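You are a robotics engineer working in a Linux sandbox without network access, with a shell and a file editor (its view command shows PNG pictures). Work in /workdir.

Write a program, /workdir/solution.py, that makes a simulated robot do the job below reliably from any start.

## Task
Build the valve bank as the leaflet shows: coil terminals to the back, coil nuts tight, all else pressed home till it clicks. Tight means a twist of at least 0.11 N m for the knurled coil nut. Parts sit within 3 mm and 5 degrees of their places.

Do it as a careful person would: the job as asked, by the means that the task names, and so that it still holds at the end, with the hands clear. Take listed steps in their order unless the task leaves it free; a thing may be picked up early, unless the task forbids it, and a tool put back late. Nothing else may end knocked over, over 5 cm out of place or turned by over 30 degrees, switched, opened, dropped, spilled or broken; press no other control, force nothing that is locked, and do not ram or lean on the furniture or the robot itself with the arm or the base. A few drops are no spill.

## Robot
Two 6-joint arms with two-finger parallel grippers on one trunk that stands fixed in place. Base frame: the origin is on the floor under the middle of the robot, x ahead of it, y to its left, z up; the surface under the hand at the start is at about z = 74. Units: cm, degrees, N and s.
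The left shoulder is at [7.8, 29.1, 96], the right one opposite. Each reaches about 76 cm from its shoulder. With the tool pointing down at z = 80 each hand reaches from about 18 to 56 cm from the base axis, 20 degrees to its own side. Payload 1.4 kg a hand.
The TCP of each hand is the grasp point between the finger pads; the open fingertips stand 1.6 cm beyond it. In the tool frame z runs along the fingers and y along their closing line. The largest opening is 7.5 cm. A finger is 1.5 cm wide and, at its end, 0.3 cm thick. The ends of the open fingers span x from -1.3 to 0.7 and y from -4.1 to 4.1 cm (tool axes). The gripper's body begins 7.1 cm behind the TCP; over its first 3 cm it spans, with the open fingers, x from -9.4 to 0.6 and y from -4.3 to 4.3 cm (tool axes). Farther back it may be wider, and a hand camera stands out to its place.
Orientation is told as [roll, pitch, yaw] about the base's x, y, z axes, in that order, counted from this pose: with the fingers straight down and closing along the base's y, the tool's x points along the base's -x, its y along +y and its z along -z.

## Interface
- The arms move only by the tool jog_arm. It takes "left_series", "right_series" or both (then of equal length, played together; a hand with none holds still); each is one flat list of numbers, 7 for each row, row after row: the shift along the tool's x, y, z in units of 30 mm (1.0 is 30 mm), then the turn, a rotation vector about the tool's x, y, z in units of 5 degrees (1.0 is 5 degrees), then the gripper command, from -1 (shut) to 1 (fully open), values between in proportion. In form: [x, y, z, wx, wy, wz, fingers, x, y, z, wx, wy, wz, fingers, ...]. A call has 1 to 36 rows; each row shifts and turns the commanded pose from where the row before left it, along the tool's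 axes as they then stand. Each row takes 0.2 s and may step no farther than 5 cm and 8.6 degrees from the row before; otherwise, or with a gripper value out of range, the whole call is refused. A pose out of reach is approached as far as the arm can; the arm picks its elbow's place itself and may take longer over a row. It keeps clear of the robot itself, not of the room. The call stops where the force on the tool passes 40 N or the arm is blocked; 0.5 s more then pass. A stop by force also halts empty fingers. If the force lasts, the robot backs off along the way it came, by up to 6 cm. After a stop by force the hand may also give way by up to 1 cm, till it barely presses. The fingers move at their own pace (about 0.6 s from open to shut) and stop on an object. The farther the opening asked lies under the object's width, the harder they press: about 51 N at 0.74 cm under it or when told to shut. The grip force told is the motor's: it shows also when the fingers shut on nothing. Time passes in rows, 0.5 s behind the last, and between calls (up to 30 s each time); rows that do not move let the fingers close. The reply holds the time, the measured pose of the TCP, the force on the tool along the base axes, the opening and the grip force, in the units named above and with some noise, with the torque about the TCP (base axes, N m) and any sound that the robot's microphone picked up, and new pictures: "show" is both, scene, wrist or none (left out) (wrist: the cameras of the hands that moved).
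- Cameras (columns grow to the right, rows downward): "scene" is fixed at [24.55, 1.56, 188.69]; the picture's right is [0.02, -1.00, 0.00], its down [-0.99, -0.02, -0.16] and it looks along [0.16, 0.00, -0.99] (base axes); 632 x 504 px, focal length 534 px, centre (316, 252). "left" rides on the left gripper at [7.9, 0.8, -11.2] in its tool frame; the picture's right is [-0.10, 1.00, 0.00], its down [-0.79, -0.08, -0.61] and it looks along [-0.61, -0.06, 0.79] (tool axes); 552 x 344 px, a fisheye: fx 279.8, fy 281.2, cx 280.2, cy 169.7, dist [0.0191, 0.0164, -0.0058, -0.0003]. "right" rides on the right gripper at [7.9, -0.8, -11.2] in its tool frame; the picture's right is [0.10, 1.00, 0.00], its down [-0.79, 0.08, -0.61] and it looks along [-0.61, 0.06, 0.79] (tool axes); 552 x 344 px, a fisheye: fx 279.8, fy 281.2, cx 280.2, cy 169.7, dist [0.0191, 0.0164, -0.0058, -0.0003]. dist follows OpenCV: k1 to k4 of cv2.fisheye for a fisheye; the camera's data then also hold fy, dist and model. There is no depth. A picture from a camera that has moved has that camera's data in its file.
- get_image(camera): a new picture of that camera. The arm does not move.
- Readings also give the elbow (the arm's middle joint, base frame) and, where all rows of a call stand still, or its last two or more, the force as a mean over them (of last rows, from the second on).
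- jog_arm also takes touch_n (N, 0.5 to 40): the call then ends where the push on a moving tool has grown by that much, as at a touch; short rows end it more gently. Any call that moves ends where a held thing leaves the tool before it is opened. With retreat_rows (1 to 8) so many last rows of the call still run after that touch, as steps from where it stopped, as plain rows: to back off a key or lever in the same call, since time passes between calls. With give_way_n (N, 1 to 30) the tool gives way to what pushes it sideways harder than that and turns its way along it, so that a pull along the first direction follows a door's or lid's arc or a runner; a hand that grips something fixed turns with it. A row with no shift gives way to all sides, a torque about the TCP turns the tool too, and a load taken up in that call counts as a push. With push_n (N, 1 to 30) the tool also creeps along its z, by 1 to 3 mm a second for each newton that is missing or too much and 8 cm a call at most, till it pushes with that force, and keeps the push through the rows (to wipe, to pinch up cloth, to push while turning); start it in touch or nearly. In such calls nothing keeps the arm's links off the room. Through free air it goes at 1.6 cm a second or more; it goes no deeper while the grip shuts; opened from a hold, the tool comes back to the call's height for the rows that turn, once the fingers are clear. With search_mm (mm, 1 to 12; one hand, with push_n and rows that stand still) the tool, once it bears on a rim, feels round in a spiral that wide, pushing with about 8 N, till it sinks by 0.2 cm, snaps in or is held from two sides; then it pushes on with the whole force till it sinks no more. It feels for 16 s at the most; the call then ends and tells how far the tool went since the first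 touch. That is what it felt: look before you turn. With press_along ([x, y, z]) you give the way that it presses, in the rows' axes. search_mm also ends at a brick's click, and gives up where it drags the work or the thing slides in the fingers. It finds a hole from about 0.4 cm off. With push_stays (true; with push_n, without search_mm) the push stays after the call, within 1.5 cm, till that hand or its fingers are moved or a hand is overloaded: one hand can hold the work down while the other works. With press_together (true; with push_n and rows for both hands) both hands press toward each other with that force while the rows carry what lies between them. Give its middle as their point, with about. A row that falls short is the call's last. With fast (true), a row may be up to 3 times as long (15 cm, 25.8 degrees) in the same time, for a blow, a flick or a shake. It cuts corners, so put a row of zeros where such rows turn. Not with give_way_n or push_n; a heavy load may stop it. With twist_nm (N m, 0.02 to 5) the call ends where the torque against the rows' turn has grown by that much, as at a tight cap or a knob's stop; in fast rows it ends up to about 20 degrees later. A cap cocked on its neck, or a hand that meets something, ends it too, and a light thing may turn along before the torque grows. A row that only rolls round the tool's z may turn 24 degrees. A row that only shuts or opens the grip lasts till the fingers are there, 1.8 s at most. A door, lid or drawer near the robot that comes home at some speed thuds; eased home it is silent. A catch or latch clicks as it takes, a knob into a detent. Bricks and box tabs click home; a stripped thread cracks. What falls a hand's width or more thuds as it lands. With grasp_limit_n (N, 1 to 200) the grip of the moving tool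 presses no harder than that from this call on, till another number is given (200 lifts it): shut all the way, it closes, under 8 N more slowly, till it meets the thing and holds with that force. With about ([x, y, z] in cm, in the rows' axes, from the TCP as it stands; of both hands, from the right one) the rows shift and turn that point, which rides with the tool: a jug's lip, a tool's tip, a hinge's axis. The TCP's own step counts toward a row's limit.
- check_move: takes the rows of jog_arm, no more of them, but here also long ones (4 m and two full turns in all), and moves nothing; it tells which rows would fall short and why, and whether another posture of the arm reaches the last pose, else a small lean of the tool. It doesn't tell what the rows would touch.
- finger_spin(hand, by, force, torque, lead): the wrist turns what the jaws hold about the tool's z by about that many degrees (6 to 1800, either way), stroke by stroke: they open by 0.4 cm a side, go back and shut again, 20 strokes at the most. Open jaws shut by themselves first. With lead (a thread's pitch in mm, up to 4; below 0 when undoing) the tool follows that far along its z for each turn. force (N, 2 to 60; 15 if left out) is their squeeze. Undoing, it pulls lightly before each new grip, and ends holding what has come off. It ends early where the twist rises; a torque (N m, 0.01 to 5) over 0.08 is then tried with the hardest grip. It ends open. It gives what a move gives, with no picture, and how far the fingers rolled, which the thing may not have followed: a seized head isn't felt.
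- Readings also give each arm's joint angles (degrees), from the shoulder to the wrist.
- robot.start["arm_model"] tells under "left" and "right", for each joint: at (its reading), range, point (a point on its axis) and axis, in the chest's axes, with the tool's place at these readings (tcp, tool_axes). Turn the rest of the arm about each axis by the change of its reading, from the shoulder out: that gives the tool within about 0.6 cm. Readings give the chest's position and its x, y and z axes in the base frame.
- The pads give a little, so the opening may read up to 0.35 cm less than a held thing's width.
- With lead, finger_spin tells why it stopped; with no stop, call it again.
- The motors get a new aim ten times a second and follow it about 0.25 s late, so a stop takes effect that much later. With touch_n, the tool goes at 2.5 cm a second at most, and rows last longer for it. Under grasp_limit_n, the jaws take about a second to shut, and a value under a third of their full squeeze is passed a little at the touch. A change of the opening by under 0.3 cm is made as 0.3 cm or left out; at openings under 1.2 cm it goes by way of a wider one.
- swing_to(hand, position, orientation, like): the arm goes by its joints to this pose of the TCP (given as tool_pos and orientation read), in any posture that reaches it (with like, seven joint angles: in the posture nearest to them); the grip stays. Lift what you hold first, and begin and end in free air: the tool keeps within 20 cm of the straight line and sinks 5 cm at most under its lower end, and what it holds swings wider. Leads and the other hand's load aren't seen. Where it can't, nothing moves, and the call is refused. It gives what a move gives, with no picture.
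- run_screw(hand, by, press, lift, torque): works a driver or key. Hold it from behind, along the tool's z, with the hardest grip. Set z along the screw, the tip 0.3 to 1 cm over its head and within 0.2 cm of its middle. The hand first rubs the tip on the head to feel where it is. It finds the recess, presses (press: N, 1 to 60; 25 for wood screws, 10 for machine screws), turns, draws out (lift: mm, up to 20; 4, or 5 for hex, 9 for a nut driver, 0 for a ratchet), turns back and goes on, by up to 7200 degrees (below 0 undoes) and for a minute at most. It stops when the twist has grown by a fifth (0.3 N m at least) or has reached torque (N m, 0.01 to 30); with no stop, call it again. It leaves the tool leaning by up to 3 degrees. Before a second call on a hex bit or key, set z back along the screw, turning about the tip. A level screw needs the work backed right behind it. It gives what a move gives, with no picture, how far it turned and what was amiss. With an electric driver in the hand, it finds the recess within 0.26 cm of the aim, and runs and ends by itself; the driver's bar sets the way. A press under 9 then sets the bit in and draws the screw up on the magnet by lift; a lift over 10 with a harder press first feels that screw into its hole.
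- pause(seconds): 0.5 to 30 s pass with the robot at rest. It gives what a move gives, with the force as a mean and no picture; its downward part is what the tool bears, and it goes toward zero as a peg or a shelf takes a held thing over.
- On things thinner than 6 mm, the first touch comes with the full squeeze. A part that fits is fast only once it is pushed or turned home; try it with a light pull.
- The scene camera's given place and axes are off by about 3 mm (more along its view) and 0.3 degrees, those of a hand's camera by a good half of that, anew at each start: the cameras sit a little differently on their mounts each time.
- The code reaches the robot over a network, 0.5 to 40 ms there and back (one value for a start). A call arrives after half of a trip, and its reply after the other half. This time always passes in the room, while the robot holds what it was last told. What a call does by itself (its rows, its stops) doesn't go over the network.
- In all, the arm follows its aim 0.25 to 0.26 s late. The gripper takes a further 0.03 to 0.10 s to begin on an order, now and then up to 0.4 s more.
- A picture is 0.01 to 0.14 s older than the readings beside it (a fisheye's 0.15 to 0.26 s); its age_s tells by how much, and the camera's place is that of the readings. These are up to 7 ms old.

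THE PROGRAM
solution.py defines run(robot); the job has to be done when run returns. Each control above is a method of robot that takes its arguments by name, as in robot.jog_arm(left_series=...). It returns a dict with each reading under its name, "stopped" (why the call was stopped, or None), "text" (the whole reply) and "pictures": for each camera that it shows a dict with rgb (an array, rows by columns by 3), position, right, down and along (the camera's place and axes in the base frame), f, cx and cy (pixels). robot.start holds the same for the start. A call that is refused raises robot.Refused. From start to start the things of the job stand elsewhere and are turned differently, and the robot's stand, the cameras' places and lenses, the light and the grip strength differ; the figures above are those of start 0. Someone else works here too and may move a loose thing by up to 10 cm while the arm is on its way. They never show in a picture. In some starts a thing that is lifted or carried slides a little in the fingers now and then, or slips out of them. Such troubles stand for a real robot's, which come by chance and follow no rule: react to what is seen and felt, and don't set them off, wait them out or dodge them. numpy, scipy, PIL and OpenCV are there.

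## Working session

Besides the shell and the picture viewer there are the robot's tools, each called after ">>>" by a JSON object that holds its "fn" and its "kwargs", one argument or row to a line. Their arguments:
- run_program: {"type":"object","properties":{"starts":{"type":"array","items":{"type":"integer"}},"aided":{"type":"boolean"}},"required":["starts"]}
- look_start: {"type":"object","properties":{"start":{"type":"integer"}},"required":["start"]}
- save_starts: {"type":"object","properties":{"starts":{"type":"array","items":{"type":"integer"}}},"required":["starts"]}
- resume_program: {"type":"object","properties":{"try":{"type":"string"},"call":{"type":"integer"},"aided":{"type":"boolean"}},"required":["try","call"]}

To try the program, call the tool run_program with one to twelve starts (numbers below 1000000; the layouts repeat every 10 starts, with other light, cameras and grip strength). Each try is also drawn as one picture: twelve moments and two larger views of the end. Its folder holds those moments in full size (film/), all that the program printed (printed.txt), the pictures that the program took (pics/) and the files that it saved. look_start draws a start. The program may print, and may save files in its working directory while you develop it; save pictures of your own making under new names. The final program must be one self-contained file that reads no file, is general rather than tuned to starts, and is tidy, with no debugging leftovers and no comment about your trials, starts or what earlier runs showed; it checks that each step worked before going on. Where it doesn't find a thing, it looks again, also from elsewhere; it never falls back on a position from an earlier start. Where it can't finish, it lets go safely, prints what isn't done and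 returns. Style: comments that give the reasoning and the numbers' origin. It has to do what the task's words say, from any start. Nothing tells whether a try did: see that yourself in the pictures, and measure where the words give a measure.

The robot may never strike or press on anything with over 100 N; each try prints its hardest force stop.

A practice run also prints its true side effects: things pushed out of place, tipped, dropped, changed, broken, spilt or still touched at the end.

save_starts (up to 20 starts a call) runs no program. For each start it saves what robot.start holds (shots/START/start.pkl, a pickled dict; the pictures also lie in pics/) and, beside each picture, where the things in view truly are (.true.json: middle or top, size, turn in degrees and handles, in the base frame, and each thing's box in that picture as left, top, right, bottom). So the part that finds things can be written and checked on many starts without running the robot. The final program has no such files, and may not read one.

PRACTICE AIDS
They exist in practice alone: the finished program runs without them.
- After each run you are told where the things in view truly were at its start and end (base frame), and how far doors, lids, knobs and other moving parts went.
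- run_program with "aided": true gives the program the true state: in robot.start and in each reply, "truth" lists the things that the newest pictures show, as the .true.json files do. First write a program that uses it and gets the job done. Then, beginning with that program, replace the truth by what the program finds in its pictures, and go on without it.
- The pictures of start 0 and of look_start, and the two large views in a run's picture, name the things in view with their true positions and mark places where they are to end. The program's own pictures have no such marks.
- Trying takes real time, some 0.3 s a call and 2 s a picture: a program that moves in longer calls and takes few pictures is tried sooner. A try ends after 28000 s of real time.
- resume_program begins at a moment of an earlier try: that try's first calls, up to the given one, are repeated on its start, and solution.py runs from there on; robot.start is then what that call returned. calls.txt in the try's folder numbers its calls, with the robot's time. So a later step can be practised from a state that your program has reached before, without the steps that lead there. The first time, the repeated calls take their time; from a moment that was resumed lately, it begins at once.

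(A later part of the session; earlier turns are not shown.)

```bash
cd /workdir && cat src/h_hand.py
```

```text
# ---------------------------------------------------------------- the hands
LOOSE = spread(0.3, 0.3, 0.02, 0.2, 0.2, 6)             # how far a part at rest may be from where it is thought
SEATED = spread(0.05, 0.05, 0.04, 1.0, 0.5, 0.7)
EXACT = spread(0.01, 0.01, 0.01, 0.03, 0.03, 0.03)
FINGERTIP = np.array([0.2, 0, 1.6])
PITCH = 0.125                                           # cm that a nut sinks in a turn, as the pictures show


def resting(kind, place, level):
    """The pose at rest on this level that is nearest to a measured one."""
    down = -place[2, :3]
    if kind.round:
        place = place @ spin(EZ, np.degrees(np.arctan2(down[1], down[0])))
    rest = kind.rests[np.argmax(-kind.downs @ place[2, :3])]
    twist = place[:3, :3] @ rest[:3, :3].T
    yaw = np.degrees(np.arctan2(twist[1, 0] - twist[0, 1], twist[0, 0] + twist[1, 1]))
    return shift(*carry(place, kind.solid.middle)[:2], level) @ spin(EZ, yaw) @ rest


def tip_poses(spot, roll=0):
    """Tool poses, by lean and ROUND yaw, whose fingertips reach down to a spot."""
    tools = spin(EZ, ROUND) @ DOWN @ spin(EY, -np.arange(-20.0, 61 if roll else 51, 5))[:, None] @ spin(EZ, roll) @ shift(-FINGERTIP)
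    tools[..., :3, 3] += spot - np.multiply.outer(lowest_tip(tools), EZ)
    return tools


class Hand(Arm):
    """An arm that knows the bench and what it holds."""

    def __init__(self, robot, side):
        super().__init__(robot, side)
        self.bench, self.thing, self.calibrated = None, None, False
        self.held, self.pinch, self.clarity = None, None, 0.0       # the part's pose and gripped point in the tool

    def own_shapes(self):
        """What of the hand and its load can hide things from its camera."""
        load = [(self.thing.kind.solid, self.tool @ self.held)] if self.thing else []
        return [(finger_shape(self.width), self.tool), (RAIL, self.tool)] + load

    def check_load(self):
        if self.thing and self.width < 0.3:
            self.thing = None
            raise Snag("the part slipped out of the fingers")

    def prices(self, space, tools, width, gap_):
        """Space.price for any array of tool poses."""
        flat = tools.reshape(-1, 4, 4)
        return space.price(self, flat, np.full(len(flat), width), np.full(len(flat), gap_)).reshape(tools.shape[:-2])

    # -- going about

    def route(self, goal, opening, margin):
        """Joint postures up from here, and over and down to a goal posture, as low over the bench as is safe."""
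        things = self.bench.things(self.thing) if self.bench else []
        # Whatever someone else may have moved is no higher than a standing valve.
        heights = np.maximum(widened(height_map(things), margin + 0.4) + margin, TABLE + TIP + 0.5)
        points = np.vstack([HAND_BODY, *finger_points(np.eye(4), np.array([self.width, opening or self.width]), 0.0)]
                           + ([carry(self.held, self.thing.kind.solid.points[::5]) + [0, 0, 1]] if self.thing else []))

        def above(q):
            tool = self.true_pose(q)
            ups = shift(np.outer(np.arange(0, 0.99 - min(headroom(heights, carry(tool, points)), 0)), EZ)) @ tool
            column = self.joints_for(ups)[1:]
            return np.vstack([q, column[np.cumprod(self.room(column) > -2).astype(bool)]])

        up, down = above(self.q), above(goal)[::-1]
        over = np.linspace(up[-1], down[0], int(np.abs(down[0] - up[-1]).max() / 4) + 2)
        # Where the straight way in the joints is too low, the shoulder lifts the whole arm over it.
        lifts = np.arange(0, 70, 1.5)
        low = headroom(heights, carry(self.true_pose(over[:, None] - lifts[:, None] * np.eye(6)[1]), points)) < -0.3
        need = (low * (lifts + 1.5)).max(axis=1)
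        over[:, 1] -= np.minimum(np.maximum.accumulate(need), np.maximum.accumulate(need[::-1])[::-1])
        return np.vstack([up[2::2], over[:1]]), np.vstack([over[1:], down[1::2], goal])

    def travel(self, goal, opening=None, margin=1.6):
        """Goes to a tool pose or posture. Friction alone can trip the force stop, so a stop is tried again."""
        goal = goal if goal.ndim == 1 else self.joints_for(goal)
        if self.room(goal) < -5:
            raise Snag("out of reach")
        for tries in range(3):
            up, onward = self.route(goal, opening, margin + tries)
            self.follow(up, 2.0 / (1 + tries))
            if not self.halted:
                self.follow(onward, 3.5 / (1 + tries), grip=None if opening is None else opening / 3.75 - 1)
            self.check_load()
            if not self.halted:
                return
        raise Snag("the arm was stopped on its way")

    def rise(self, height):
        self.follow(self.line(self.raised(self.true_pose(self.q), height)), 1.5 if height > 0 else 0.8, rest=2 * (height < 0))

    def park(self):
        goal = PARK * [self.outward, 1, 1, 1, 1, 1]
        if np.abs(self.q - goal).max() > 6:
            self.travel(goal, margin=3.0)

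    def view(self, centre, height, yaw, lean):
        """A picture of a spot from above, turned by yaw from the way that the arm reaches out."""
        facing = np.degrees(np.arctan2(*(centre - self.base)[1::-1]))
        tool = shift(centre + height * EZ) @ spin(EZ, facing + yaw) @ shift(-8, 0, 0) @ DOWN @ spin(EY, -lean)
        nearer = shift(np.outer(np.arange(25.0), unit((self.base - centre) * [1, 1, 0]))) @ tool
        self.travel(nearer[np.argmax(self.room(self.solve(nearer)) > 8)], 7.5, 3.0)
        return self.look()

    def calibrate(self):
        """Looks at its own fingers and at the manifold from three sides, which fixes most of the arm's unknowns."""
        for height, yaw, lean in ((14, 0, 10), (12, 45, 25), (12, -45, 20)):
            picture = self.view(self.bench.manifold.pose[:3, 3] + [0, 8 * self.outward, 0], height, yaw, lean)
            self.observe(picture, self.own_shapes()[:1], self.own_shapes()[1:], self.tool[:3, 3], 9 * EXACT, carried=True)
            self.calibrated |= self.see_bank(picture)
        if not self.calibrated:
            raise Snag("the hand camera does not find the manifold")

    # -- looking

    def others(self, *but):
        return shapes(self.bench.things(self.thing, *but)) + self.own_shapes()

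    def see_bank(self, picture):
        manifold = self.bench.manifold
        # The fit turns about the piece of the manifold that is nearest to the hand.
        centre = carry(manifold.pose, [0, np.clip(carry(inverse(manifold.pose), self.tool[:3, 3])[1], -15, 15), DECK])
        return self.observe(picture, shapes([manifold]), self.others(manifold), centre, EXACT, least=0.45) is not None

    def see_seat(self, picture, step):
        """The motion from where a step's seat should be to where the picture shows it, or None."""
        seen, hosts = self.see_bank(picture), [host.thing for host in step.hosts]
        fit = hosts and self.observe(picture, shapes(hosts), self.others(*hosts), hosts[0].pose[:3, 3], SEATED)
        return fit.motion if fit else np.eye(4) if seen else None

    def see_fitted(self, picture, step):
        """How far a part lies off its seat (cm and degrees), or None if it is not there."""
        motion = self.see_seat(picture, step)
        if motion is None:
            return None
        best = 0.38, None
        for high in np.arange(0, min(step.depth, 1.3) + 0.1, 0.4):
            place = motion @ shift(0, 0, high) @ step.seat
            fit = Fit(picture, [(step.kind.solid, place)], self.others(step.thing), place[:3, 3], spread(0.07, 0.07, 0.2, 2, 2, 3), 4, 2)
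            if fit.share > best[0] and fit.count > 20:
                best = fit.share, gap(motion @ step.seat if step.hosts else step.seat, fit.motion @ place)
                log('      fitted',step.name,high,fit.share,fit.count,best[1]); self.fits.append(fit) #DEBUG
        return best[1]

    def see_loose(self, picture, thing, reach):
        """Finds a part anew within reach of where it was; tells whether it is there."""
        kind, others = thing.kind, self.others(thing)
        level, starts = underside(kind, thing.pose), [(thing.pose, np.zeros(3), 0.45 if reach else 0.33)]
        if reach:
            _, match, place = Finder(picture, others, self.bench.covers).search(kind, thing.middle, reach, level=level)
            guess = (carry(place, kind.solid.middle) - thing.middle) * [1, 1, 0]
            log('      find',kind.name,round(match,2),guess,np.argmax(-kind.downs@place[2,:3])) #DEBUG
            # A part that lies about where it was thought serves as a landmark for the arm.
            found = (shift(-guess) @ place, guess, 0.38) if norm(guess) < 1.2 else (place, guess * 1e-6, 0.38)
            # Seen from low down, colours may mislead; then the outline is sought where the part was.
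            starts = [found] * (match > 0.2) + starts
        for place, guess, least in starts:
            fit = self.observe(picture, [(kind.solid, place)], others, carry(place, kind.solid.middle), LOOSE, guess, least=least)
            if fit is not None:
                thing.pose = resting(kind, fit.motion @ place, level)
                return True
        return False

    def see_held(self, picture, slack, slides=(0.0, 0.6, 1.2, 1.8, -0.5)):
        """Measures how the part lies in the fingers, also if it has slid or swung; slack is in the bench's axes."""
        self.check_load()
        solid, place, centre = self.thing.kind.solid, self.tool @ self.held, carry(self.tool, self.pinch)
        others = self.others()[:-1]
        # The pads leave it free only to slide along them and to turn about the closing line.
        pads = np.linalg.inv(spread(9, 0.04, 9, 0.5, 20, 0.5 if self.width > 1 else 5, axes=self.tool))
        down, best = unit(np.cross(self.tool[:3, 1], np.cross(self.tool[:3, 1], EZ))), (0.0, None, 0.0)
        for swing, slide in itertools.product((0, 12, -12, 25, -25), slides):
            start = pose(turn(swing * self.tool[:3, 1]), centre + slide * down) @ shift(-centre) @ place
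            doubt = slack + (spread(0.15, 0.15, 0.3, 4, 4, 4) if swing or slide else 0)
            fit = Fit(picture, [(solid, start)], others, centre, np.linalg.inv(np.linalg.inv(doubt) + pads), 8, 2)
            # A change has to match clearly better than no change.
            merit = fit.share * fit.count / (fit.count + 20) - 0.08 * bool(swing or slide) - 0.005 * abs(swing)
            if merit > best[0]:
                best = merit, fit.motion @ start, fit.share
                log('      held',swing,slide,round(fit.share,2),fit.count,gap(place,best[1])); self.fits.append(fit) #DEBUG
            if best[2] > 0.85 * self.clarity:
                break
        if best[2] > 0.3:
            self.held, self.clarity = inverse(self.tool) @ best[1], max(best[2], 0.5)
        return best[2] > 0.3

    # -- picking up and setting down

    def grasp(self, thing, tool, point, width, gap_):
        """From above the part: goes down round a point of it, looks once more, shuts, and measures the hold."""
        level, offset = underside(thing.kind, thing.pose), inverse(thing.pose) @ tool
        pinch, before = carry(inverse(tool), point), thing.middle
        self.follow(self.line(self.raised(tool, 3.0)), 2.0, grip=min((width + 2 * gap_) / 3.75 - 1, 1))
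        if not self.see_loose(self.look(), thing, 0):
            raise Snag("the part is not where it was")
        goal = shift(thing.middle - before) @ tool
        self.poise(self.raised(goal, 3.0), pinch, 0, 0.6, 0.3 * gap_ + 0.05, 3)
        self.rise(goal[2, 3] + 0.5 - self.tool[2, 3])
        # Where the fingertips come close to the bench, they go on till they touch it, which tells the height best.
        air = finger_points(goal, np.array([width]), gap_, False)[..., 2].min() - level
        touched = air < 0.3
        self.poise(goal, pinch, *((0.5, 0.45) if touched else (0, 0.2)), 0.14, 3)
        if touched:
            self.lower(self.tool[2, 3] - goal[2, 3] + air + 0.8, pinch)
            self.relax()
        low = finger_points(self.tool, np.array([self.width]), 0.0, False)[..., 2].min()
        log('      touch',touched,air,low-level) #DEBUG
        miss = gap(goal, self.tool)
        if miss[2] > 0.6 or norm(miss[:2]) > 0.7:
            log('    landed',miss) #DEBUG
            raise Snag("a finger has landed on something")
        self.shut()
        log('    grasp',thing.kind.name,'width',self.width,width,self.reply[self.side+'_finger_force'],gap(self.tool,goal)) #DEBUG
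        if not width - 0.5 < self.width < width + 0.45:
            self.open(max(self.width, width) + 2 * gap_)
            raise Snag("the fingers missed the part")
        held = inverse(shift(0, 0, level - low if touched and low - level < 0.5 else 0) @ self.tool) @ thing.pose
        # Shutting squares the part to the pads and centres it between them.
        centre, closing = carry(held @ inverse(thing.pose), point + thing.middle - before), (held @ offset)[:3, 1]
        self.thing, self.pinch, self.clarity = thing, centre * [1, 0, 1], 0.5
        self.held = pose(turn(np.degrees(np.cross(closing, EY))), self.pinch) @ shift(-centre) @ held
        self.see_held(self.look(), spread(0.3, 0.3, 0.04 if touched else 0.15, 1.5, 1.5, 5), [0.0])

    def let_go(self, gap_):
        self.relax()
        self.open(self.width + 0.1 + 2 * gap_)
        self.thing = None

    def set_down(self, place, tool, gap_):
        """Puts the part on a place, with the hand about at this tool pose."""
        thing = self.thing
        if thing.kind.round:
            roll = inverse(place) @ tool @ self.held
            place = place @ spin(EZ, np.degrees(np.arctan2(roll[1, 0] - roll[0, 1], roll[0, 0] + roll[1, 1])))
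        self.travel(self.raised(place @ inverse(self.held), 2.5))
        self.see_held(self.look(), spread(0.08, 0.08, 0.3, 3, 3, 3))
        goal = place @ inverse(self.held)
        self.poise(goal, self.pinch, 0.8, 0.6, 0.4, 4)
        self.lower(self.tool[2, 3] - goal[2, 3] + 1.0, self.pinch)
        self.check_load()
        thing.pose = resting(thing.kind, self.tool @ self.held, TABLE)
        self.let_go(gap_)

    def put_away(self):
        """Sets the part down at a free spot, however it lies in the fingers."""
        kind, others = self.thing.kind, self.bench.things(self.thing)
        rests = np.vstack([alike(kind, rest) for rest in kind.rests])
        spots = shift(self.bench.free_spots(self.thing, 6))
        places = spots[:, None, None] @ spin(EZ, ROUND)[:, None] @ rests
        tools = places @ inverse(self.held)
        # Fingertips that stand out below the part leave it a little way to fall.
        fall = np.maximum(TABLE + 0.1 + np.abs(tools[..., 2, 1]) * (self.width / 2 + 1) - lowest_tip(tools), 0)
        tools[..., 2, 3] += fall
        prices = self.prices(Space(others, TABLE), tools, self.width, 0.7) + 10 * fall + 20 * np.abs(tools[..., 2, 1])
        prices += 8 * (np.arange(len(rests)) >= len(rests) * kind.usual / len(kind.rests))
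        best = np.unravel_index(prices.argmin(), prices.shape)
        self.set_down(shift(0, 0, fall[best]) @ places[best], tools[best], 0.7)

    def drag_pose(self, thing, way):
        """The price and pose for dragging a part by its top, just past the middle; rolled sideways, the hand reaches farthest."""
        heights = height_map([thing])
        cell = np.unravel_index(ndimage.gaussian_filter(heights, 1.2 / CELL).argmax(), CELLS)
        spot = np.r_[CORNER + CELL * np.array(cell), heights[cell] + 0.35] - 0.6 * unit(way)
        tools, space = np.vstack([tip_poses(spot, roll) for roll in (0, 90, -90)]), Space(self.bench.things(thing), spot[2])
        prices = np.max([self.prices(space, shift(share * way) @ tools, 0.0, 0.0) for share in (0, 0.5, 1)], axis=0)
        return prices.min(), tools.reshape(-1, 4, 4)[prices.argmin()]

    def drag(self, thing, way):
        """Slides a part over the bench under the shut fingertips, which grip it better than the bench does."""
        for reach in (2.0, 0):
            goal, before = self.drag_pose(thing, way)[1], thing.middle
            self.travel(self.raised(goal, 3.5), 5.0)
            if not self.see_loose(self.look(), thing, reach):
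                raise Snag("the part is not where it was")
        goal = shift(thing.middle - before) @ goal
        self.shut()
        self.poise(goal, FINGERTIP, 0.6, 0.5, 0.15, 20)
        self.lower(self.tool[2, 3] - goal[2, 3] + 1.3, FINGERTIP)
        log('    drag',way,gap(goal,self.tool),self.reply[self.side+'_ft_force']) #DEBUG
        self.follow(self.line(shift(way) @ self.true_pose(self.q)), 0.6, push=3, rest=2)
        log('    dragged',gap(goal,self.tool),self.reply[self.side+'_ft_force']) #DEBUG
        self.relax()
        self.rise(3.0)

    # -- fitting

    def way_in(self, space, step):
        """The pose, and the gap to open by, at which the part as it is really held is best put on its seat."""
        seats, best = alike(step.kind, step.start), (np.inf, None, None)
        tools = seats @ inverse(self.held)
        # If the fingertips land up to 0.4 cm before the part is home, a push on its top does the rest.
        tools = shift(np.outer(np.clip(step.support + 0.1 - lowest_tip(tools), 0, 0.4), EZ)) @ tools
        for gap_, extra_price in ((0.6, 0), (0.35, 3), (0.15, 8)):
            prices = self.prices(space, tools, self.width, gap_) + extra_price
            prices = np.minimum(swept(prices, step.run), prices + 20)
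            if prices.min() < best[0]:
                best = prices.min(), seats[prices.argmin()], gap_
        if best[0] == np.inf:
            raise Snag("the part sits askew in the fingers")
        return best[1:]

    def offer(self, step, beyond):
        """Lines the part up just above its seat, or so many cm beyond it as the camera looks, and lowers it.

        Gives the seat as last seen and the gap to open by.
        """
        space = Space(self.bench.things(self.thing), step.support, step.lift)
        start, gap_ = self.way_in(space, step)
        entry = shift(0, 0, step.lift)
        hover = self.over(entry @ start @ inverse(self.held), self.held[:3, 3], 2.3)
        if norm(gap(self.tool, hover)[:3]) > 2.5 or norm(gap(self.tool, hover)[3:]) > 10:
            self.travel(hover)
        motion, sure = np.eye(4), False
        for k in range(6):
            picture, before = self.look(), self.held
            seen = self.see_seat(picture, step)
            motion = motion if seen is None else seen
            sure = self.see_held(picture, spread(0.05, 0.05, 0.3, 2, 2, 2)) and (sure or seen is not None)
            if norm(gap(before, self.held) / [1, 1, 1, 15, 15, 15]) > 0.35:
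                gap_ = self.way_in(space, step)[1]
            aside = shift(beyond * unit((start[:3, 3] - picture.pose[:3, 3]) * [1, 1, 0]))
            goal, tip = aside @ entry @ motion @ start @ inverse(self.held), self.held[:3, 3]
            if not self.poise(goal, tip, 0.65, 0.35, 0.07 if k < 2 else 0.1, 10 if step.kind.round else 0.8) and (sure or k):
                break
        if not sure:
            raise Snag("the part or its seat is not in sight")
        log('    entry',k,gap(entry@motion@start,self.tool@self.held)) #DEBUG
        self.lower(self.tool[2, 3] - goal[2, 3] + 1.2, tip)
        self.check_load()
        return motion @ step.seat, gap_

    def arc(self, axis, tool, angles):
        """Joint postures that swing a tool pose round a vertical axis, as far as the arm can follow."""
        path = self.joints_for(shift(axis) @ spin(EZ, angles) @ shift(-axis) @ tool)
        return path[np.cumprod(self.room(path) > -1).astype(bool)]

    def twist(self, axis, angle, **options):
        """Turns what it grips clockwise, by the angle at most; tells how far it got."""
        before, path = self.tool, self.arc(axis, self.tool, np.linspace(0, -angle, int(angle / 7) + 2)[1:])
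        if len(path):
            self.follow(path, **options)
        return -gap(before, self.tool)[5]

    def catch(self, step, seat):
        """Starts a nut on its thread, which takes it within a quarter turn; a light pull then tells whether it has."""
        tip = self.held[:3, 3]
        self.press(tip, (3, 5))
        self.twist(seat[:3, 3], 100, push=4, rest=2)
        self.relax()
        before = self.tool[2, 3]
        self.send(self.paced([self.pressing(-3, tip)]), rest=1)
        log('      pull',self.tool[2,3]-before,gap(seat,self.tool@self.held),self.reply[self.side+'_ft_force']) #DEBUG
        return self.tool[2, 3] - before < 0.45

    def enter(self, step, seat):
        """Presses a part into its seat, feeling round for it if need be; tells whether it is in."""
        tip = self.held[:3, 3]

        def inside():
            self.check_load()
            return self.clicked() or carry(self.tool, tip)[2] - seat[2, 3] < 0.5 * step.depth + 0.25

        self.press(tip, (4, 8))
        if not inside():
            self.send([], rest=6, push_n=8, search_mm=4, press_along=(-self.tool[2, :3]).tolist())
            log('      search',carry(self.tool,tip)-seat[:3,3],self.reply['time']) #DEBUG
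        if inside() or step.depth == PIN:
            self.press(tip, (8, 12) if step.kind is COIL_KIND else (12, 16, 20, 24))
        return inside()

    def insert(self, step):
        """Puts the held part on its seat, lets go and draws back; tells whether it clicked."""
        thing, kind, self.heard = self.thing, step.kind, ""
        # One camera tells distance worst, to some 1.5 mm, so further tries are made nearer and farther.
        for beyond in (0, -0.14, 0.14, -0.28, 0.28):
            seat, gap_ = self.offer(step, beyond)
            home = self.catch(step, seat) if kind is NUT_KIND else self.enter(step, seat)
            say('    pressed',step.name,home,self.clicked(),gap(seat, self.tool @ self.held)) #DEBUG
            if home:
                break
            self.relax()
            self.rise(2.0)
        else:
            raise Snag("the part does not find its seat")
        self.let_go(gap_)
        thing.pose, step.thing = step.seat, thing
        self.bench.loose.remove(thing)
        self.bench.built.append(thing)
        self.rise(np.clip(carry(step.start, kind.solid.middle * 2)[2] + 0.8 - lowest_tip(self.tool), 2.0, 3.5))
        return self.clicked()

    def tap_pose(self, step):
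        """The price and pose for pushing a part home with the shut fingertips."""
        top = (-0.2, 0, BODY) if step.kind in VALVES else (-1.15 * (step.kind is COIL_KIND), 0, 2 * step.kind.solid.middle[2])
        spot = carry(step.seat, top)
        tools = tip_poses(spot + 0.1 * EZ)
        prices = self.prices(Space(self.bench.things(), spot[2]), tools, 0.0, 0.0)
        return prices.min(), tools.reshape(-1, 4, 4)[prices.argmin()]

    def tap(self, step):
        """Pushes a part that stands proud home; tells whether it clicked."""
        goal, self.heard = self.tap_pose(step)[1], ""
        self.travel(self.over(goal, FINGERTIP, 3.5), 2.5)
        motion = self.see_seat(self.look(), step)
        goal = shift(0, 0, min(step.depth, 1.0)) @ (goal if motion is None else motion @ goal)
        self.shut()
        self.poise(goal, FINGERTIP, 0.7, 0.5, 0.1, 10)
        self.lower(self.tool[2, 3] - goal[2, 3] + 1.5, FINGERTIP)
        self.press(FINGERTIP, (5, 10, 15, 20, 24, 30))
        self.relax()
        self.rise(3.0)
        self.open(4.5)
        return self.clicked()

    def stroke_pose(self, step):
        """The price, starting pose and angle of the best stroke that turns a nut."""
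        # The fingertips stay 0.35 cm above the coil, which leaves them 0.85 cm of the nut.
        tools = tip_poses(step.seat[:3, 3] + 0.35 * EZ)
        prices = self.prices(Space(self.bench.things(step.thing), step.support), tools, 2.05, 0.9)
        prices = np.array([swept(prices, count) + 60 / count for count in range(2, 12)])
        count, lean, yaw = np.unravel_index(prices.argmin(), prices.shape)
        return prices.min(), tools[lean, yaw], 15.0 * (count + 2)

    def tighten(self, step, high):
        """Runs a nut down stroke by stroke and pulls it tight.

        Even a few N against the tube lever its valve over. So each grip is lined up with care and kept light,
        until the nut is nearly down; from then on a stroke ends at a twist well above the 0.11 N m asked.
        """
        _, start, span = self.stroke_pose(step)
        say('    stroke',_,span,np.degrees(np.arcsin(-start[2,0])),np.degrees(np.arctan2(-start[0,1],start[1,1]))) #DEBUG
        self.travel(self.over(start, FINGERTIP, 2.0), 3.8)
        motion, misses, stops = np.eye(4), 0, 0
        for _ in range(int(3600 / span) + 6):
            step.thing.pose = shift(0, 0, high) @ step.seat
            seen = self.see_seat(self.look(), step)
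            motion = motion if seen is None else seen
            axis = carry(motion, step.seat[:3, 3])
            goal = shift(axis - step.seat[:3, 3] + max(high - 0.25, 0) * EZ) @ start
            self.poise(shift(0, 0, 0.08) @ goal, FINGERTIP, 0, 0.2, 0.16, 10)
            turned, last, self.heard = 0.0, high < 0.02, ""
            e0=gap(goal,self.tool) #DEBUG
            if -0.2 < self.tool[2, 3] - goal[2, 3] < 0.4 and norm(gap(self.tool, goal)[:2]) < 0.5:
                self.shut(200 if last else 12)
            if 1.7 < self.width < 2.2:
                w0=self.width #DEBUG
                turned = self.twist(axis, span, push=1.5, **({"twist_nm": 0.25} if last else {}))
                stops = stops + 1 if "torque" in self.halted and (turned < 15 or not stops) else int("torque" in self.halted)
                high = max(high - turned / 360 * PITCH * (self.width > 1.7), 0)
            misses = misses + 1 if self.width < 1.7 or self.width > 2.2 else 0
            log('    stroke',round(high,2),e0[:3],'turned',turned,'z',self.tool[2,3]-goal[2,3],self.width,stops,self.heard,[x[1:] for x in truths(self.reply,axis,2) if 'nut' in x[0]]) #DEBUG
            self.relax()
            self.open(3.8)
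            if stops >= 2 or misses >= 3 or "pop" in self.heard:
                break
            # The open fingers go back a little higher, so that they clear the coil.
            back = np.linspace(-turned, 0, int(abs(turned) / 7) + 2)
            self.follow(self.arc(axis, self.over(goal, FINGERTIP, 0.6), back))
        step.thing.pose = step.seat
        self.rise(2.0)
        if stops < 2:
            raise Snag("the nut does not come tight")
```

```bash
cd /workdir && cat src/i_job.py src/f_room.py
```

```text
# ---------------------------------------------------------------- the job

class Step:
    """One part of the leaflet: its place on the manifold, how deep it goes in (cm), and the steps that it sits on."""

    def __init__(self, name, kind, place, depth, *hosts):
        self.name, self.kind, self.place, self.depth, self.hosts = name, kind, place, depth, hosts
        self.thing, self.done = None, False
        # A nut is let go on the tip of its tube, after a first twist of 4 times 15 degrees at least.
        self.run, self.lift = (4, 0.0) if kind is NUT_KIND else (0, depth)
        self.seat = self.start = self.support = None

    def locate(self, manifold):
        self.seat = manifold @ self.place
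        self.start = shift(0, 0, self.depth - self.lift) @ self.seat
        self.support = self.seat[2, 3] + self.depth * (self.kind in (STOPPER, SILENCER, NIPPLE, GAUGE))


def leaflet_steps():
    """The parts in the leaflet's order."""
    *valves, plate = [Step(kind.name, kind, shift(0.08, y, DECK), PIN) for kind, y in zip(VALVES + [PLATE], STATIONS)]
    coils = [Step("coil on the " + v.name, COIL_KIND, v.place @ shift(TUBE, 0, BODY), TIP - BODY, v) for v in valves]
    nuts = [Step("nut on the " + v.name, NUT_KIND, c.place @ shift(0, 0, COIL), TIP - BODY - COIL, v, c)
            for v, c in zip(valves, coils)]

    def plug(name, kind, port, *hosts):
        stem = kind.solid.pegs[0, 4]
        return Step(name, kind, port @ shift(0, 0, -stem), stem, *hosts)

    stoppers = [plug("stopper in the " + v.name, STOPPER, v.place @ shift(FRONT_PORT, 0, BODY), v) for v in valves[2:]]
    # In each pair of end ports the back one comes first, since the hand comes in from the front.
    names, kinds = ("back silencer", "front silencer", "gauge", "nipple"), (SILENCER, SILENCER, GAUGE, NIPPLE)
    ends = [plug(name, kind, shift(*port, DECK)) for name, kind, port in zip(names, kinds, END_PORTS)]
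    return valves + [plate] + coils + nuts + stoppers + ends


class Job:
    """Works through the leaflet. One hand works at a time, while the other waits at the side."""

    def __init__(self, robot):
        self.robot, self.steps, self.bench = robot, leaflet_steps(), None
        self.hands = [Hand(robot, side) for side in ("left", "right")]
        self.failed = []            # tool poses at which a grip went wrong
        for hand in self.hands:
            hand.reset_aim()

    def use(self, hand):
        self.hands[hand is self.hands[0]].park()
        if not hand.calibrated:
            hand.calibrate()
        return hand

    def handiest(self, price_for):
        """The hand with the lowest price, or the one that is already out if it is nearly as good."""
        prices = [price_for(hand)[0] + 3 * (abs(hand.q[0]) > PARK[0] - 6) for hand in self.hands]
        if min(prices) == np.inf:
            raise Snag("neither hand can get there")
        return self.use(self.hands[np.argmin(prices)])

    # -- finding

    def survey(self):
        for hand in self.hands:
            hand.park()
        data = self.robot.get_image(camera="scene") #DEBUG
        REC.append(dict(tag='survey',t=self.hands[0].reply['time'],side='scene',pic=small(data['pictures']['scene']),truth=data.get('truth'))); log('    look',len(REC)-1,'survey') #DEBUG
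        picture = Picture(data["pictures"]["scene"])
        if self.bench is None:
            self.bench = Bench(picture)
            for hand in self.hands:
                hand.bench = self.bench
            for step in self.steps:
                step.locate(self.bench.manifold.pose)
        self.bench.survey(picture, [step.kind for step in self.steps if not step.thing])

    def hunt(self, kind):
        """Goes over the bench with the hand cameras for a part that the scene camera does not show."""
        self.bench.mirages = [thing for thing in self.bench.mirages if thing.kind is not kind]
        for x, y in itertools.product((48, 62, 35), (8, -8, 28, -28, 46, -46)):
            centre, hand = np.array([x, y, TABLE]), self.use(self.hands[y < 0])
            with contextlib.suppress(Snag):
                finder = Finder(hand.view(centre, 16, 0, 5 + x - 35), hand.others(), self.bench.covers)
                self.bench.find(finder, kind, 1, centre, 12)
            if self.at_hand(kind):
                return
        raise Snag("it is nowhere to be seen")

    def at_hand(self, kind):
        return [thing for thing in self.bench.loose if thing.kind is kind]

    # -- fetching

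    def approach(self, plan, aside, limit):
        """Brings a hand over the part and has a close look, till the best grip is the one that the hand is set for."""
        thing, hand = plan.thing, None

        def favour(picks):
            price = sum(4.0 * (norm(picks.tool[:, :3, 3] - tool[:3, 3]) < 3) * (norm(turn_of(inverse(tool) @ picks.tool)) < 25)
                        for tool in self.failed)
            if hand is None:
                return price
            return price + 1.5 * (picks.arm != self.hands.index(hand)) + np.minimum(norm(turn_of(inverse(hand.tool) @ picks.tool)) / 20, 2)

        for _ in range(5):
            choice = plan.choose(favour, aside, limit)
            if choice is None:
                return None
            picks, best, _ = choice
            tool = picks.tool[best]
            say('   pick',thing.kind.name,'LR'[picks.arm[best]],thing.middle,'lean',np.degrees(np.arcsin(-tool[2,0])),'yaw',np.degrees(np.arctan2(-tool[0,1],tool[1,1])),'w',plan.grips.widths[picks.grip[best]],'$',picks.price[best],plan.total,choice[2],picks.skewed[best],quiet=True) #DEBUG
            if hand is self.hands[picks.arm[best]] and norm(turn_of(inverse(hand.tool) @ tool)) < 20:
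                return choice
            hand = self.use(self.hands[picks.arm[best]])
            self.failed.append(tool)
            hand.travel(hand.raised(tool, 4.5), 7.5)
            self.failed.pop()
            TAG[0]='pick '+thing.kind.name #DEBUG
            picture = hand.look()
            if norm(thing.middle - self.bench.manifold.middle) < 25:
                hand.see_bank(picture)
            if not hand.see_loose(picture, thing, 2.0):
                # What a close look twice fails to show was a glint or a shadow in the scene picture.
                if any(norm(tool[:3, 3] - other[:3, 3]) < 3 for other in self.failed):
                    self.bench.mirages.append(thing)
                self.failed.append(tool)
                raise Snag("the part is not where it was")
        raise Snag("the looks at the part do not agree")

    def fetch(self, thing, step, aside=False, limit=13):
        """Picks a part up, setting it down and gripping it anew until a hand holds it as its seat needs.

        With aside it is only taken to a free spot. Gives the hand, or None if all grips cost more than the limit.
        """
        plan = Plan(self.bench, self.hands, thing, step)
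        for _ in range(6):
            choice = self.approach(plan, aside, limit)
            if choice is None:
                return None
            picks, best, home = choice
            hand, grip = self.hands[picks.arm[best]], picks.grip[best]
            self.failed.append(picks.tool[best])
            hand.grasp(thing, picks.tool[best], carry(picks.places[picks.place[best]], plan.grips.points[grip]),
                       plan.grips.widths[grip], picks.gap[best])
            self.failed.pop()
            if home:
                return hand
            TAG[0]='put' #DEBUG
            stop = plan.stops.best(picks.arm[best], grip, plan.onward)
            hand.set_down(plan.stops.places[plan.stops.place[stop]], plan.stops.tool[stop], plan.stops.gap[stop])
            if aside:
                return hand
        raise Snag("no grip suits the seat")

    def step_for(self, kind):
        return next(step for step in self.steps if step.kind is kind and not step.thing)

    def awkward(self, thing):
        """Whether a part that lies behind the manifold will be hard to get at once the bank has grown."""
        if not 0 < carry(inverse(self.bench.manifold.pose), thing.middle)[0] < 25:
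            return False
        last = max(k for k, step in enumerate(self.steps) if step.kind is thing.kind)
        others, bank = self.bench.things(thing), [Thing(step.kind, step.seat) for step in self.steps[:last] if not step.thing]
        later = pick_price(self.hands, others + bank, thing)
        log('   later',thing.kind.name,thing.middle,later) #DEBUG
        return later > 7 and later >= pick_price(self.hands, others, thing) + 1.5

    def bring_forward(self):
        """Moves such parts to a free spot first."""
        for _ in range(8):
            thing = next(filter(self.awkward, self.bench.loose), None)
            if thing is None:
                return
            say('== early',thing.kind.name,thing.middle) #DEBUG
            if not self.fetch(thing, self.step_for(thing.kind), aside=True):
                self.make_way(thing)

    def drag(self, thing):
        """Drags a part to where it is easier to take; tells whether there is such a way."""
        others, points = self.bench.things(thing), carry(thing.pose, thing.kind.solid.points)
        blocked = height_map(others) > points[:, 2].min() + 0.1
        ways = [length * way for length in (4, 8, 12, 16) for way in spin(EZ, ROUND[::2])[:, :3, 0]]
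        ways = [way for way in ways if not blocked[cells(points + np.linspace(0.05, 1.1, 16)[:, None, None] * way)].any()
                and self.bench.covers(thing.middle + way + 12 * unit(way))]
        # The soft arm trails its command, so the part gets only some four fifths of the way.
        prices = [pick_price(self.hands, others, Thing(thing.kind, shift(0.8 * way) @ thing.pose)) + 0.3 * norm(way) for way in ways]
        for k in np.argsort(prices)[:8]:
            if prices[k] < 20 and min(hand.drag_pose(thing, ways[k])[0] for hand in self.hands) < 14:
                TAG[0]='drag'; say('== drag',thing.kind.name,thing.middle,ways[k],prices[k],[h.drag_pose(thing,ways[k])[0] for h in self.hands]) #DEBUG
                self.handiest(lambda hand: hand.drag_pose(thing, ways[k])).drag(thing, ways[k])
                self.survey()
                return True
        return False

    def make_way(self, thing):
        """For a part that is hard to take: moves a neighbour that is in the way, drags it clear, or else makes do."""
        for other in sorted(self.bench.loose, key=lambda t: norm(t.middle - thing.middle))[1:5]:
            if pick_price(self.hands, self.bench.things(thing, other), thing) < 7:
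                say('== blocker',other.kind.name,other.middle) #DEBUG
                if self.fetch(other, self.step_for(other.kind), aside=True):
                    return
        if not self.drag(thing) and not self.fetch(thing, self.step_for(thing.kind), aside=True, limit=99):
            raise Snag("no hand can take it")

    # -- building

    def place(self, step):
        """Fetches a step's part and puts it on its seat; gives the hand and whether it clicked."""
        for _ in range(3):
            if not self.at_hand(step.kind):
                self.survey()
            if not self.at_hand(step.kind):
                self.hunt(step.kind)
            things = sorted(self.at_hand(step.kind), key=lambda t: norm(t.middle - step.seat[:3, 3])
                            + 30 * sum(norm(t.middle - tool[:3, 3]) < 3 for tool in self.failed))
            for thing in things:
                hand = self.fetch(thing, step)
                if hand:
                    TAG[0]='insert '+step.name #DEBUG
                    return hand, hand.insert(step)
            self.make_way(things[0])
        raise Snag("no hand can take it")

    def check(self, step, hand=None):
        """Measures how far a part is off its seat, from where a hand is or else from other sides; None if it is gone."""
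        TAG[0]='check '+step.name #DEBUG
        off = hand.see_fitted(hand.look(), step) if hand else None
        for yaw in (0, 35, -35):
            if off is None:
                hand = self.use(self.hands[int(step.seat[1, 3] < 0)])
                off = hand.see_fitted(hand.view(step.seat[:3, 3], 8, yaw, 25), step)
        say('    off',step.name,off,[x[1:] for x in truths(hand.reply,step.thing.middle,1.5) if step.kind.name.split()[0] in x[0]]) #DEBUG
        return off

    def secure(self, step, hand=None, clicked=False):
        """Sees to it that a part that is on its seat is home, or tight."""
        for tries in range(4):
            off = self.check(step, hand)
            if off is None and not clicked:
                self.bench.built.remove(step.thing)
                step.thing = None
                raise Snag("the part is not on its seat")
            high = 0 if off is None else off[2]
            # A part may have clicked unheard; then it lies about flush, and two more pushes change nothing.
            if (high < 0.3 and (clicked or step.kind is COIL_KIND) if step.kind in (COIL_KIND, NUT_KIND)
                    else clicked or high < 0.6 and tries > 1):
                return
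            if step.kind is NUT_KIND:
                hand, clicked = self.handiest(lambda h: h.stroke_pose(step)), True
                TAG[0]='screw' #DEBUG
                hand.tighten(step, high)
            else:
                hand = self.handiest(lambda h: h.tap_pose(step))
                TAG[0]='tap' #DEBUG
                clicked = hand.tap(step)
        raise Snag("the part does not go home")

    def recover(self):
        """Empties the hands and has a new look at the bench."""
        for hand in self.hands:
            try:
                hand.check_load()
                if hand.thing:
                    hand.put_away()
            except Snag:
                if hand.thing:
                    hand.let_go(0.7)
        self.survey()

    def attempt(self, name, tries, action):
        """Tries an action, with a fresh look after each mishap; tells whether it worked."""
        for k in range(tries):
            try:
                if k:
                    self.recover()
                action()
                return True
            except (Snag, self.robot.Refused) as snag:
                print(f"{name}: {snag}")
                log('SNAG',name,snag,[f.name for f in __import__('traceback').extract_tb(snag.__traceback__)][-4:]) #DEBUG
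        return False

    def build(self):
        if not self.attempt("survey", 3, self.survey):
            return
        self.attempt("clearing the way", 3, self.bring_forward)
        for step in self.steps:
            if SKIP(step): continue #DEBUG
            say('=====',step.name,self.hands[0].reply['time'],self.hands[1].reply['time'],round(time.time()-T0)); dump() #DEBUG
            if all(host.thing for host in step.hosts):
                step.done = self.attempt(step.name, 6, lambda: self.secure(step, *([] if step.thing else self.place(step))))
                if not step.done:
                    self.attempt("tidying", 2, self.recover)


def run(robot):
    job = Job(robot)
    try:
        job.build()
    finally:
        dump() #DEBUG
        for hand in job.hands:
            job.attempt("clearing the hands", 2, hand.park)
    missing = [step.name for step in job.steps if not step.done]
    print("Not done: " + ", ".join(missing) if missing else "The valve bank is built.")

# ---------------------------------------------------------------- the bench
CELL, CORNER, CELLS = 0.2, np.array([-10.0, -110.0]), (550, 1000)      # the height map's grid


def cells(points):
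    index = np.clip((points[..., :2] - CORNER) / CELL + 0.5, 0, np.array(CELLS) - 1).astype(int)
    return index[..., 0], index[..., 1]


def height_map(things):
    """The top of the bench and of these things, cell by cell."""
    out = np.full(CELLS, TABLE, np.float32)
    for thing in things:
        rim = cells(carry(thing.pose, thing.kind.solid.points))
        i, j = np.mgrid[rim[0].min():rim[0].max() + 1, rim[1].min():rim[1].max() + 1].reshape(2, -1)
        eyes = np.column_stack([CORNER[0] + i * CELL, CORNER[1] + j * CELL, np.full(len(i), 150.0)])
        drop = thing.kind.solid.cast(carry(inverse(thing.pose), eyes), np.tile(-thing.pose[2, :3], (len(i), 1)))[0]
        out[i, j] = np.maximum(out[i, j], 150 - drop)
    return out


def widened(heights, margin):
    size = 2 * int(round(margin / CELL)) + 1
    return cv2.dilate(heights, cv2.getStructuringElement(cv2.MORPH_ELLIPSE, (size, size)))


class Thing:
    """Something on the bench, with its best known pose."""

    def __init__(self, kind, place):
        self.kind, self.pose = kind, place

    @property
    def middle(self):
        return carry(self.pose, self.kind.solid.middle)


def shapes(things):
    return [(thing.kind.solid, thing.pose) for thing in things]


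class Bench:
    """What lies where. The manifold, as the scene camera first shows it, fixes the frame for both arms."""

    def __init__(self, picture):
        # The bench is 80 by 120 cm, with the manifold near its middle and square to it.
        finder = Finder(picture, [], lambda p: (np.abs(p[..., 0] - 54) < 36) & (np.abs(p[..., 1] + 8) < 50))
        _, match, place = finder.search(MANIFOLD, (50, -8), 20, yaws=np.arange(-15, 16, 3))
        for _ in range(2):
            fit = Fit(picture, [(MANIFOLD.solid, place)], [], place[:3, 3], spread(1, 1, 0.01, 0.01, 0.01, 3), reach=8)
            place = fit.motion @ place
        if match < 1 or fit.share < 0.5:
            raise Snag("the manifold is not in sight")
        self.manifold = Thing(MANIFOLD, place)
        self.fixed, self.built, self.loose, self.mirages = [self.manifold], [], [], []
        self.floor = height_map(self.fixed)

    def covers(self, points):
        return (np.abs(points[..., 0] - 54) < 36) & (np.abs(points[..., 1] - self.manifold.pose[1, 3]) < 59)

    def things(self, *but):
        return [thing for thing in self.fixed + self.built + self.loose if thing not in but]

    def free_spots(self, thing, count):
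        """Well spread spots near the robot, and well inside the bench, where a part can be set down with the most room."""
        free = ndimage.distance_transform_edt(height_map(self.things(thing)) < TABLE + 0.1) * CELL - thing.kind.solid.radius
        across = np.arange(-45, 46.0) + self.manifold.pose[1, 3]
        spots = np.stack(np.meshgrid(np.arange(28, 45.0), across, [TABLE]), axis=-1).reshape(-1, 3)
        room, out = free[cells(spots)], []
        merit = np.where(room > 0.8, np.minimum(room, 5) - np.abs(spots - [36, 0, 0]) @ [0.05, 0.03, 0], -np.inf)
        while len(out) < count and merit.max() > -np.inf:
            out.append(spots[merit.argmax()])
            merit[norm(spots - out[-1]) < 7] = -np.inf
        return np.array(out)

    def search(self, finder, kind, spot, reach, rests=None):
        """As Finder.search, on the bench and on whatever else near the spot could bear a part."""
        found = []
        for level in np.unique(self.floor[cells(lattice(spot, 1.5, 1.5))].round(1)) if kind is not RACK else [TABLE]:
            score, match, place = finder.search(kind, spot, reach, rests, level=level)
            borne = kind is RACK or abs(self.floor[cells(carry(place, kind.solid.middle))] - level) < 0.2
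            found.append((score * (1 if borne else 0.6), match, place))
        return max(found, key=lambda f: f[0])

    def find(self, finder, kind, count, centre, reach):
        """Adds up to so many things of a kind that a picture shows within reach of a spot."""
        spots = finder.seeds(kind, centre, reach)[:5 * count + 2]
        found = [self.search(finder, kind, spot, 1 + kind.solid.radius / 3) for spot in spots]
        for _, match, place in sorted(found, key=lambda f: -f[0]):
            thing = Thing(kind, place)
            taken = [t for t in self.things() + self.mirages if t.kind is kind]
            if count and match > 0.35 and all(norm(t.middle - thing.middle) > 1.7 for t in taken):
                log('   found',kind.name,thing.middle,round(match,2),np.argmax(-kind.downs@place[2,:3])) #DEBUG
                slack = spread(0.3, 0.3, 0.01, 0.01, 0.01, 4)
                thing.pose = Fit(finder.picture, shapes([thing]), finder.known, thing.middle, slack, 4, 1.5).motion @ place
                (self.fixed if kind is RACK else self.loose).append(thing)
                count -= 1

    def survey(self, picture, wanted):
        """Finds the leaflet, the rack and the wanted kinds anew, big ones first so that they explain their pixels."""
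        centre = self.manifold.pose[:3, 3]
        finder = Finder(picture, shapes([self.manifold] + self.built), self.covers)
        leaflet = finder.search(LEAFLET, centre + [28, 0, 0], 16, yaws=np.arange(-12, 13, 3))[2]
        self.fixed, self.loose = [self.manifold, Thing(LEAFLET, leaflet), Thing(PLATFORM, np.eye(4))], []
        for kind in [RACK] + sorted(dict.fromkeys(wanted), key=lambda k: -k.bulk):
            finder.known = shapes(self.things())
            self.floor = height_map([t for t in self.fixed + self.built if t.kind in (MANIFOLD, RACK, PLATE, *VALVES)])
            self.find(finder, kind, max(wanted.count(kind), 1), centre + [4, 0, 0], 60)
```

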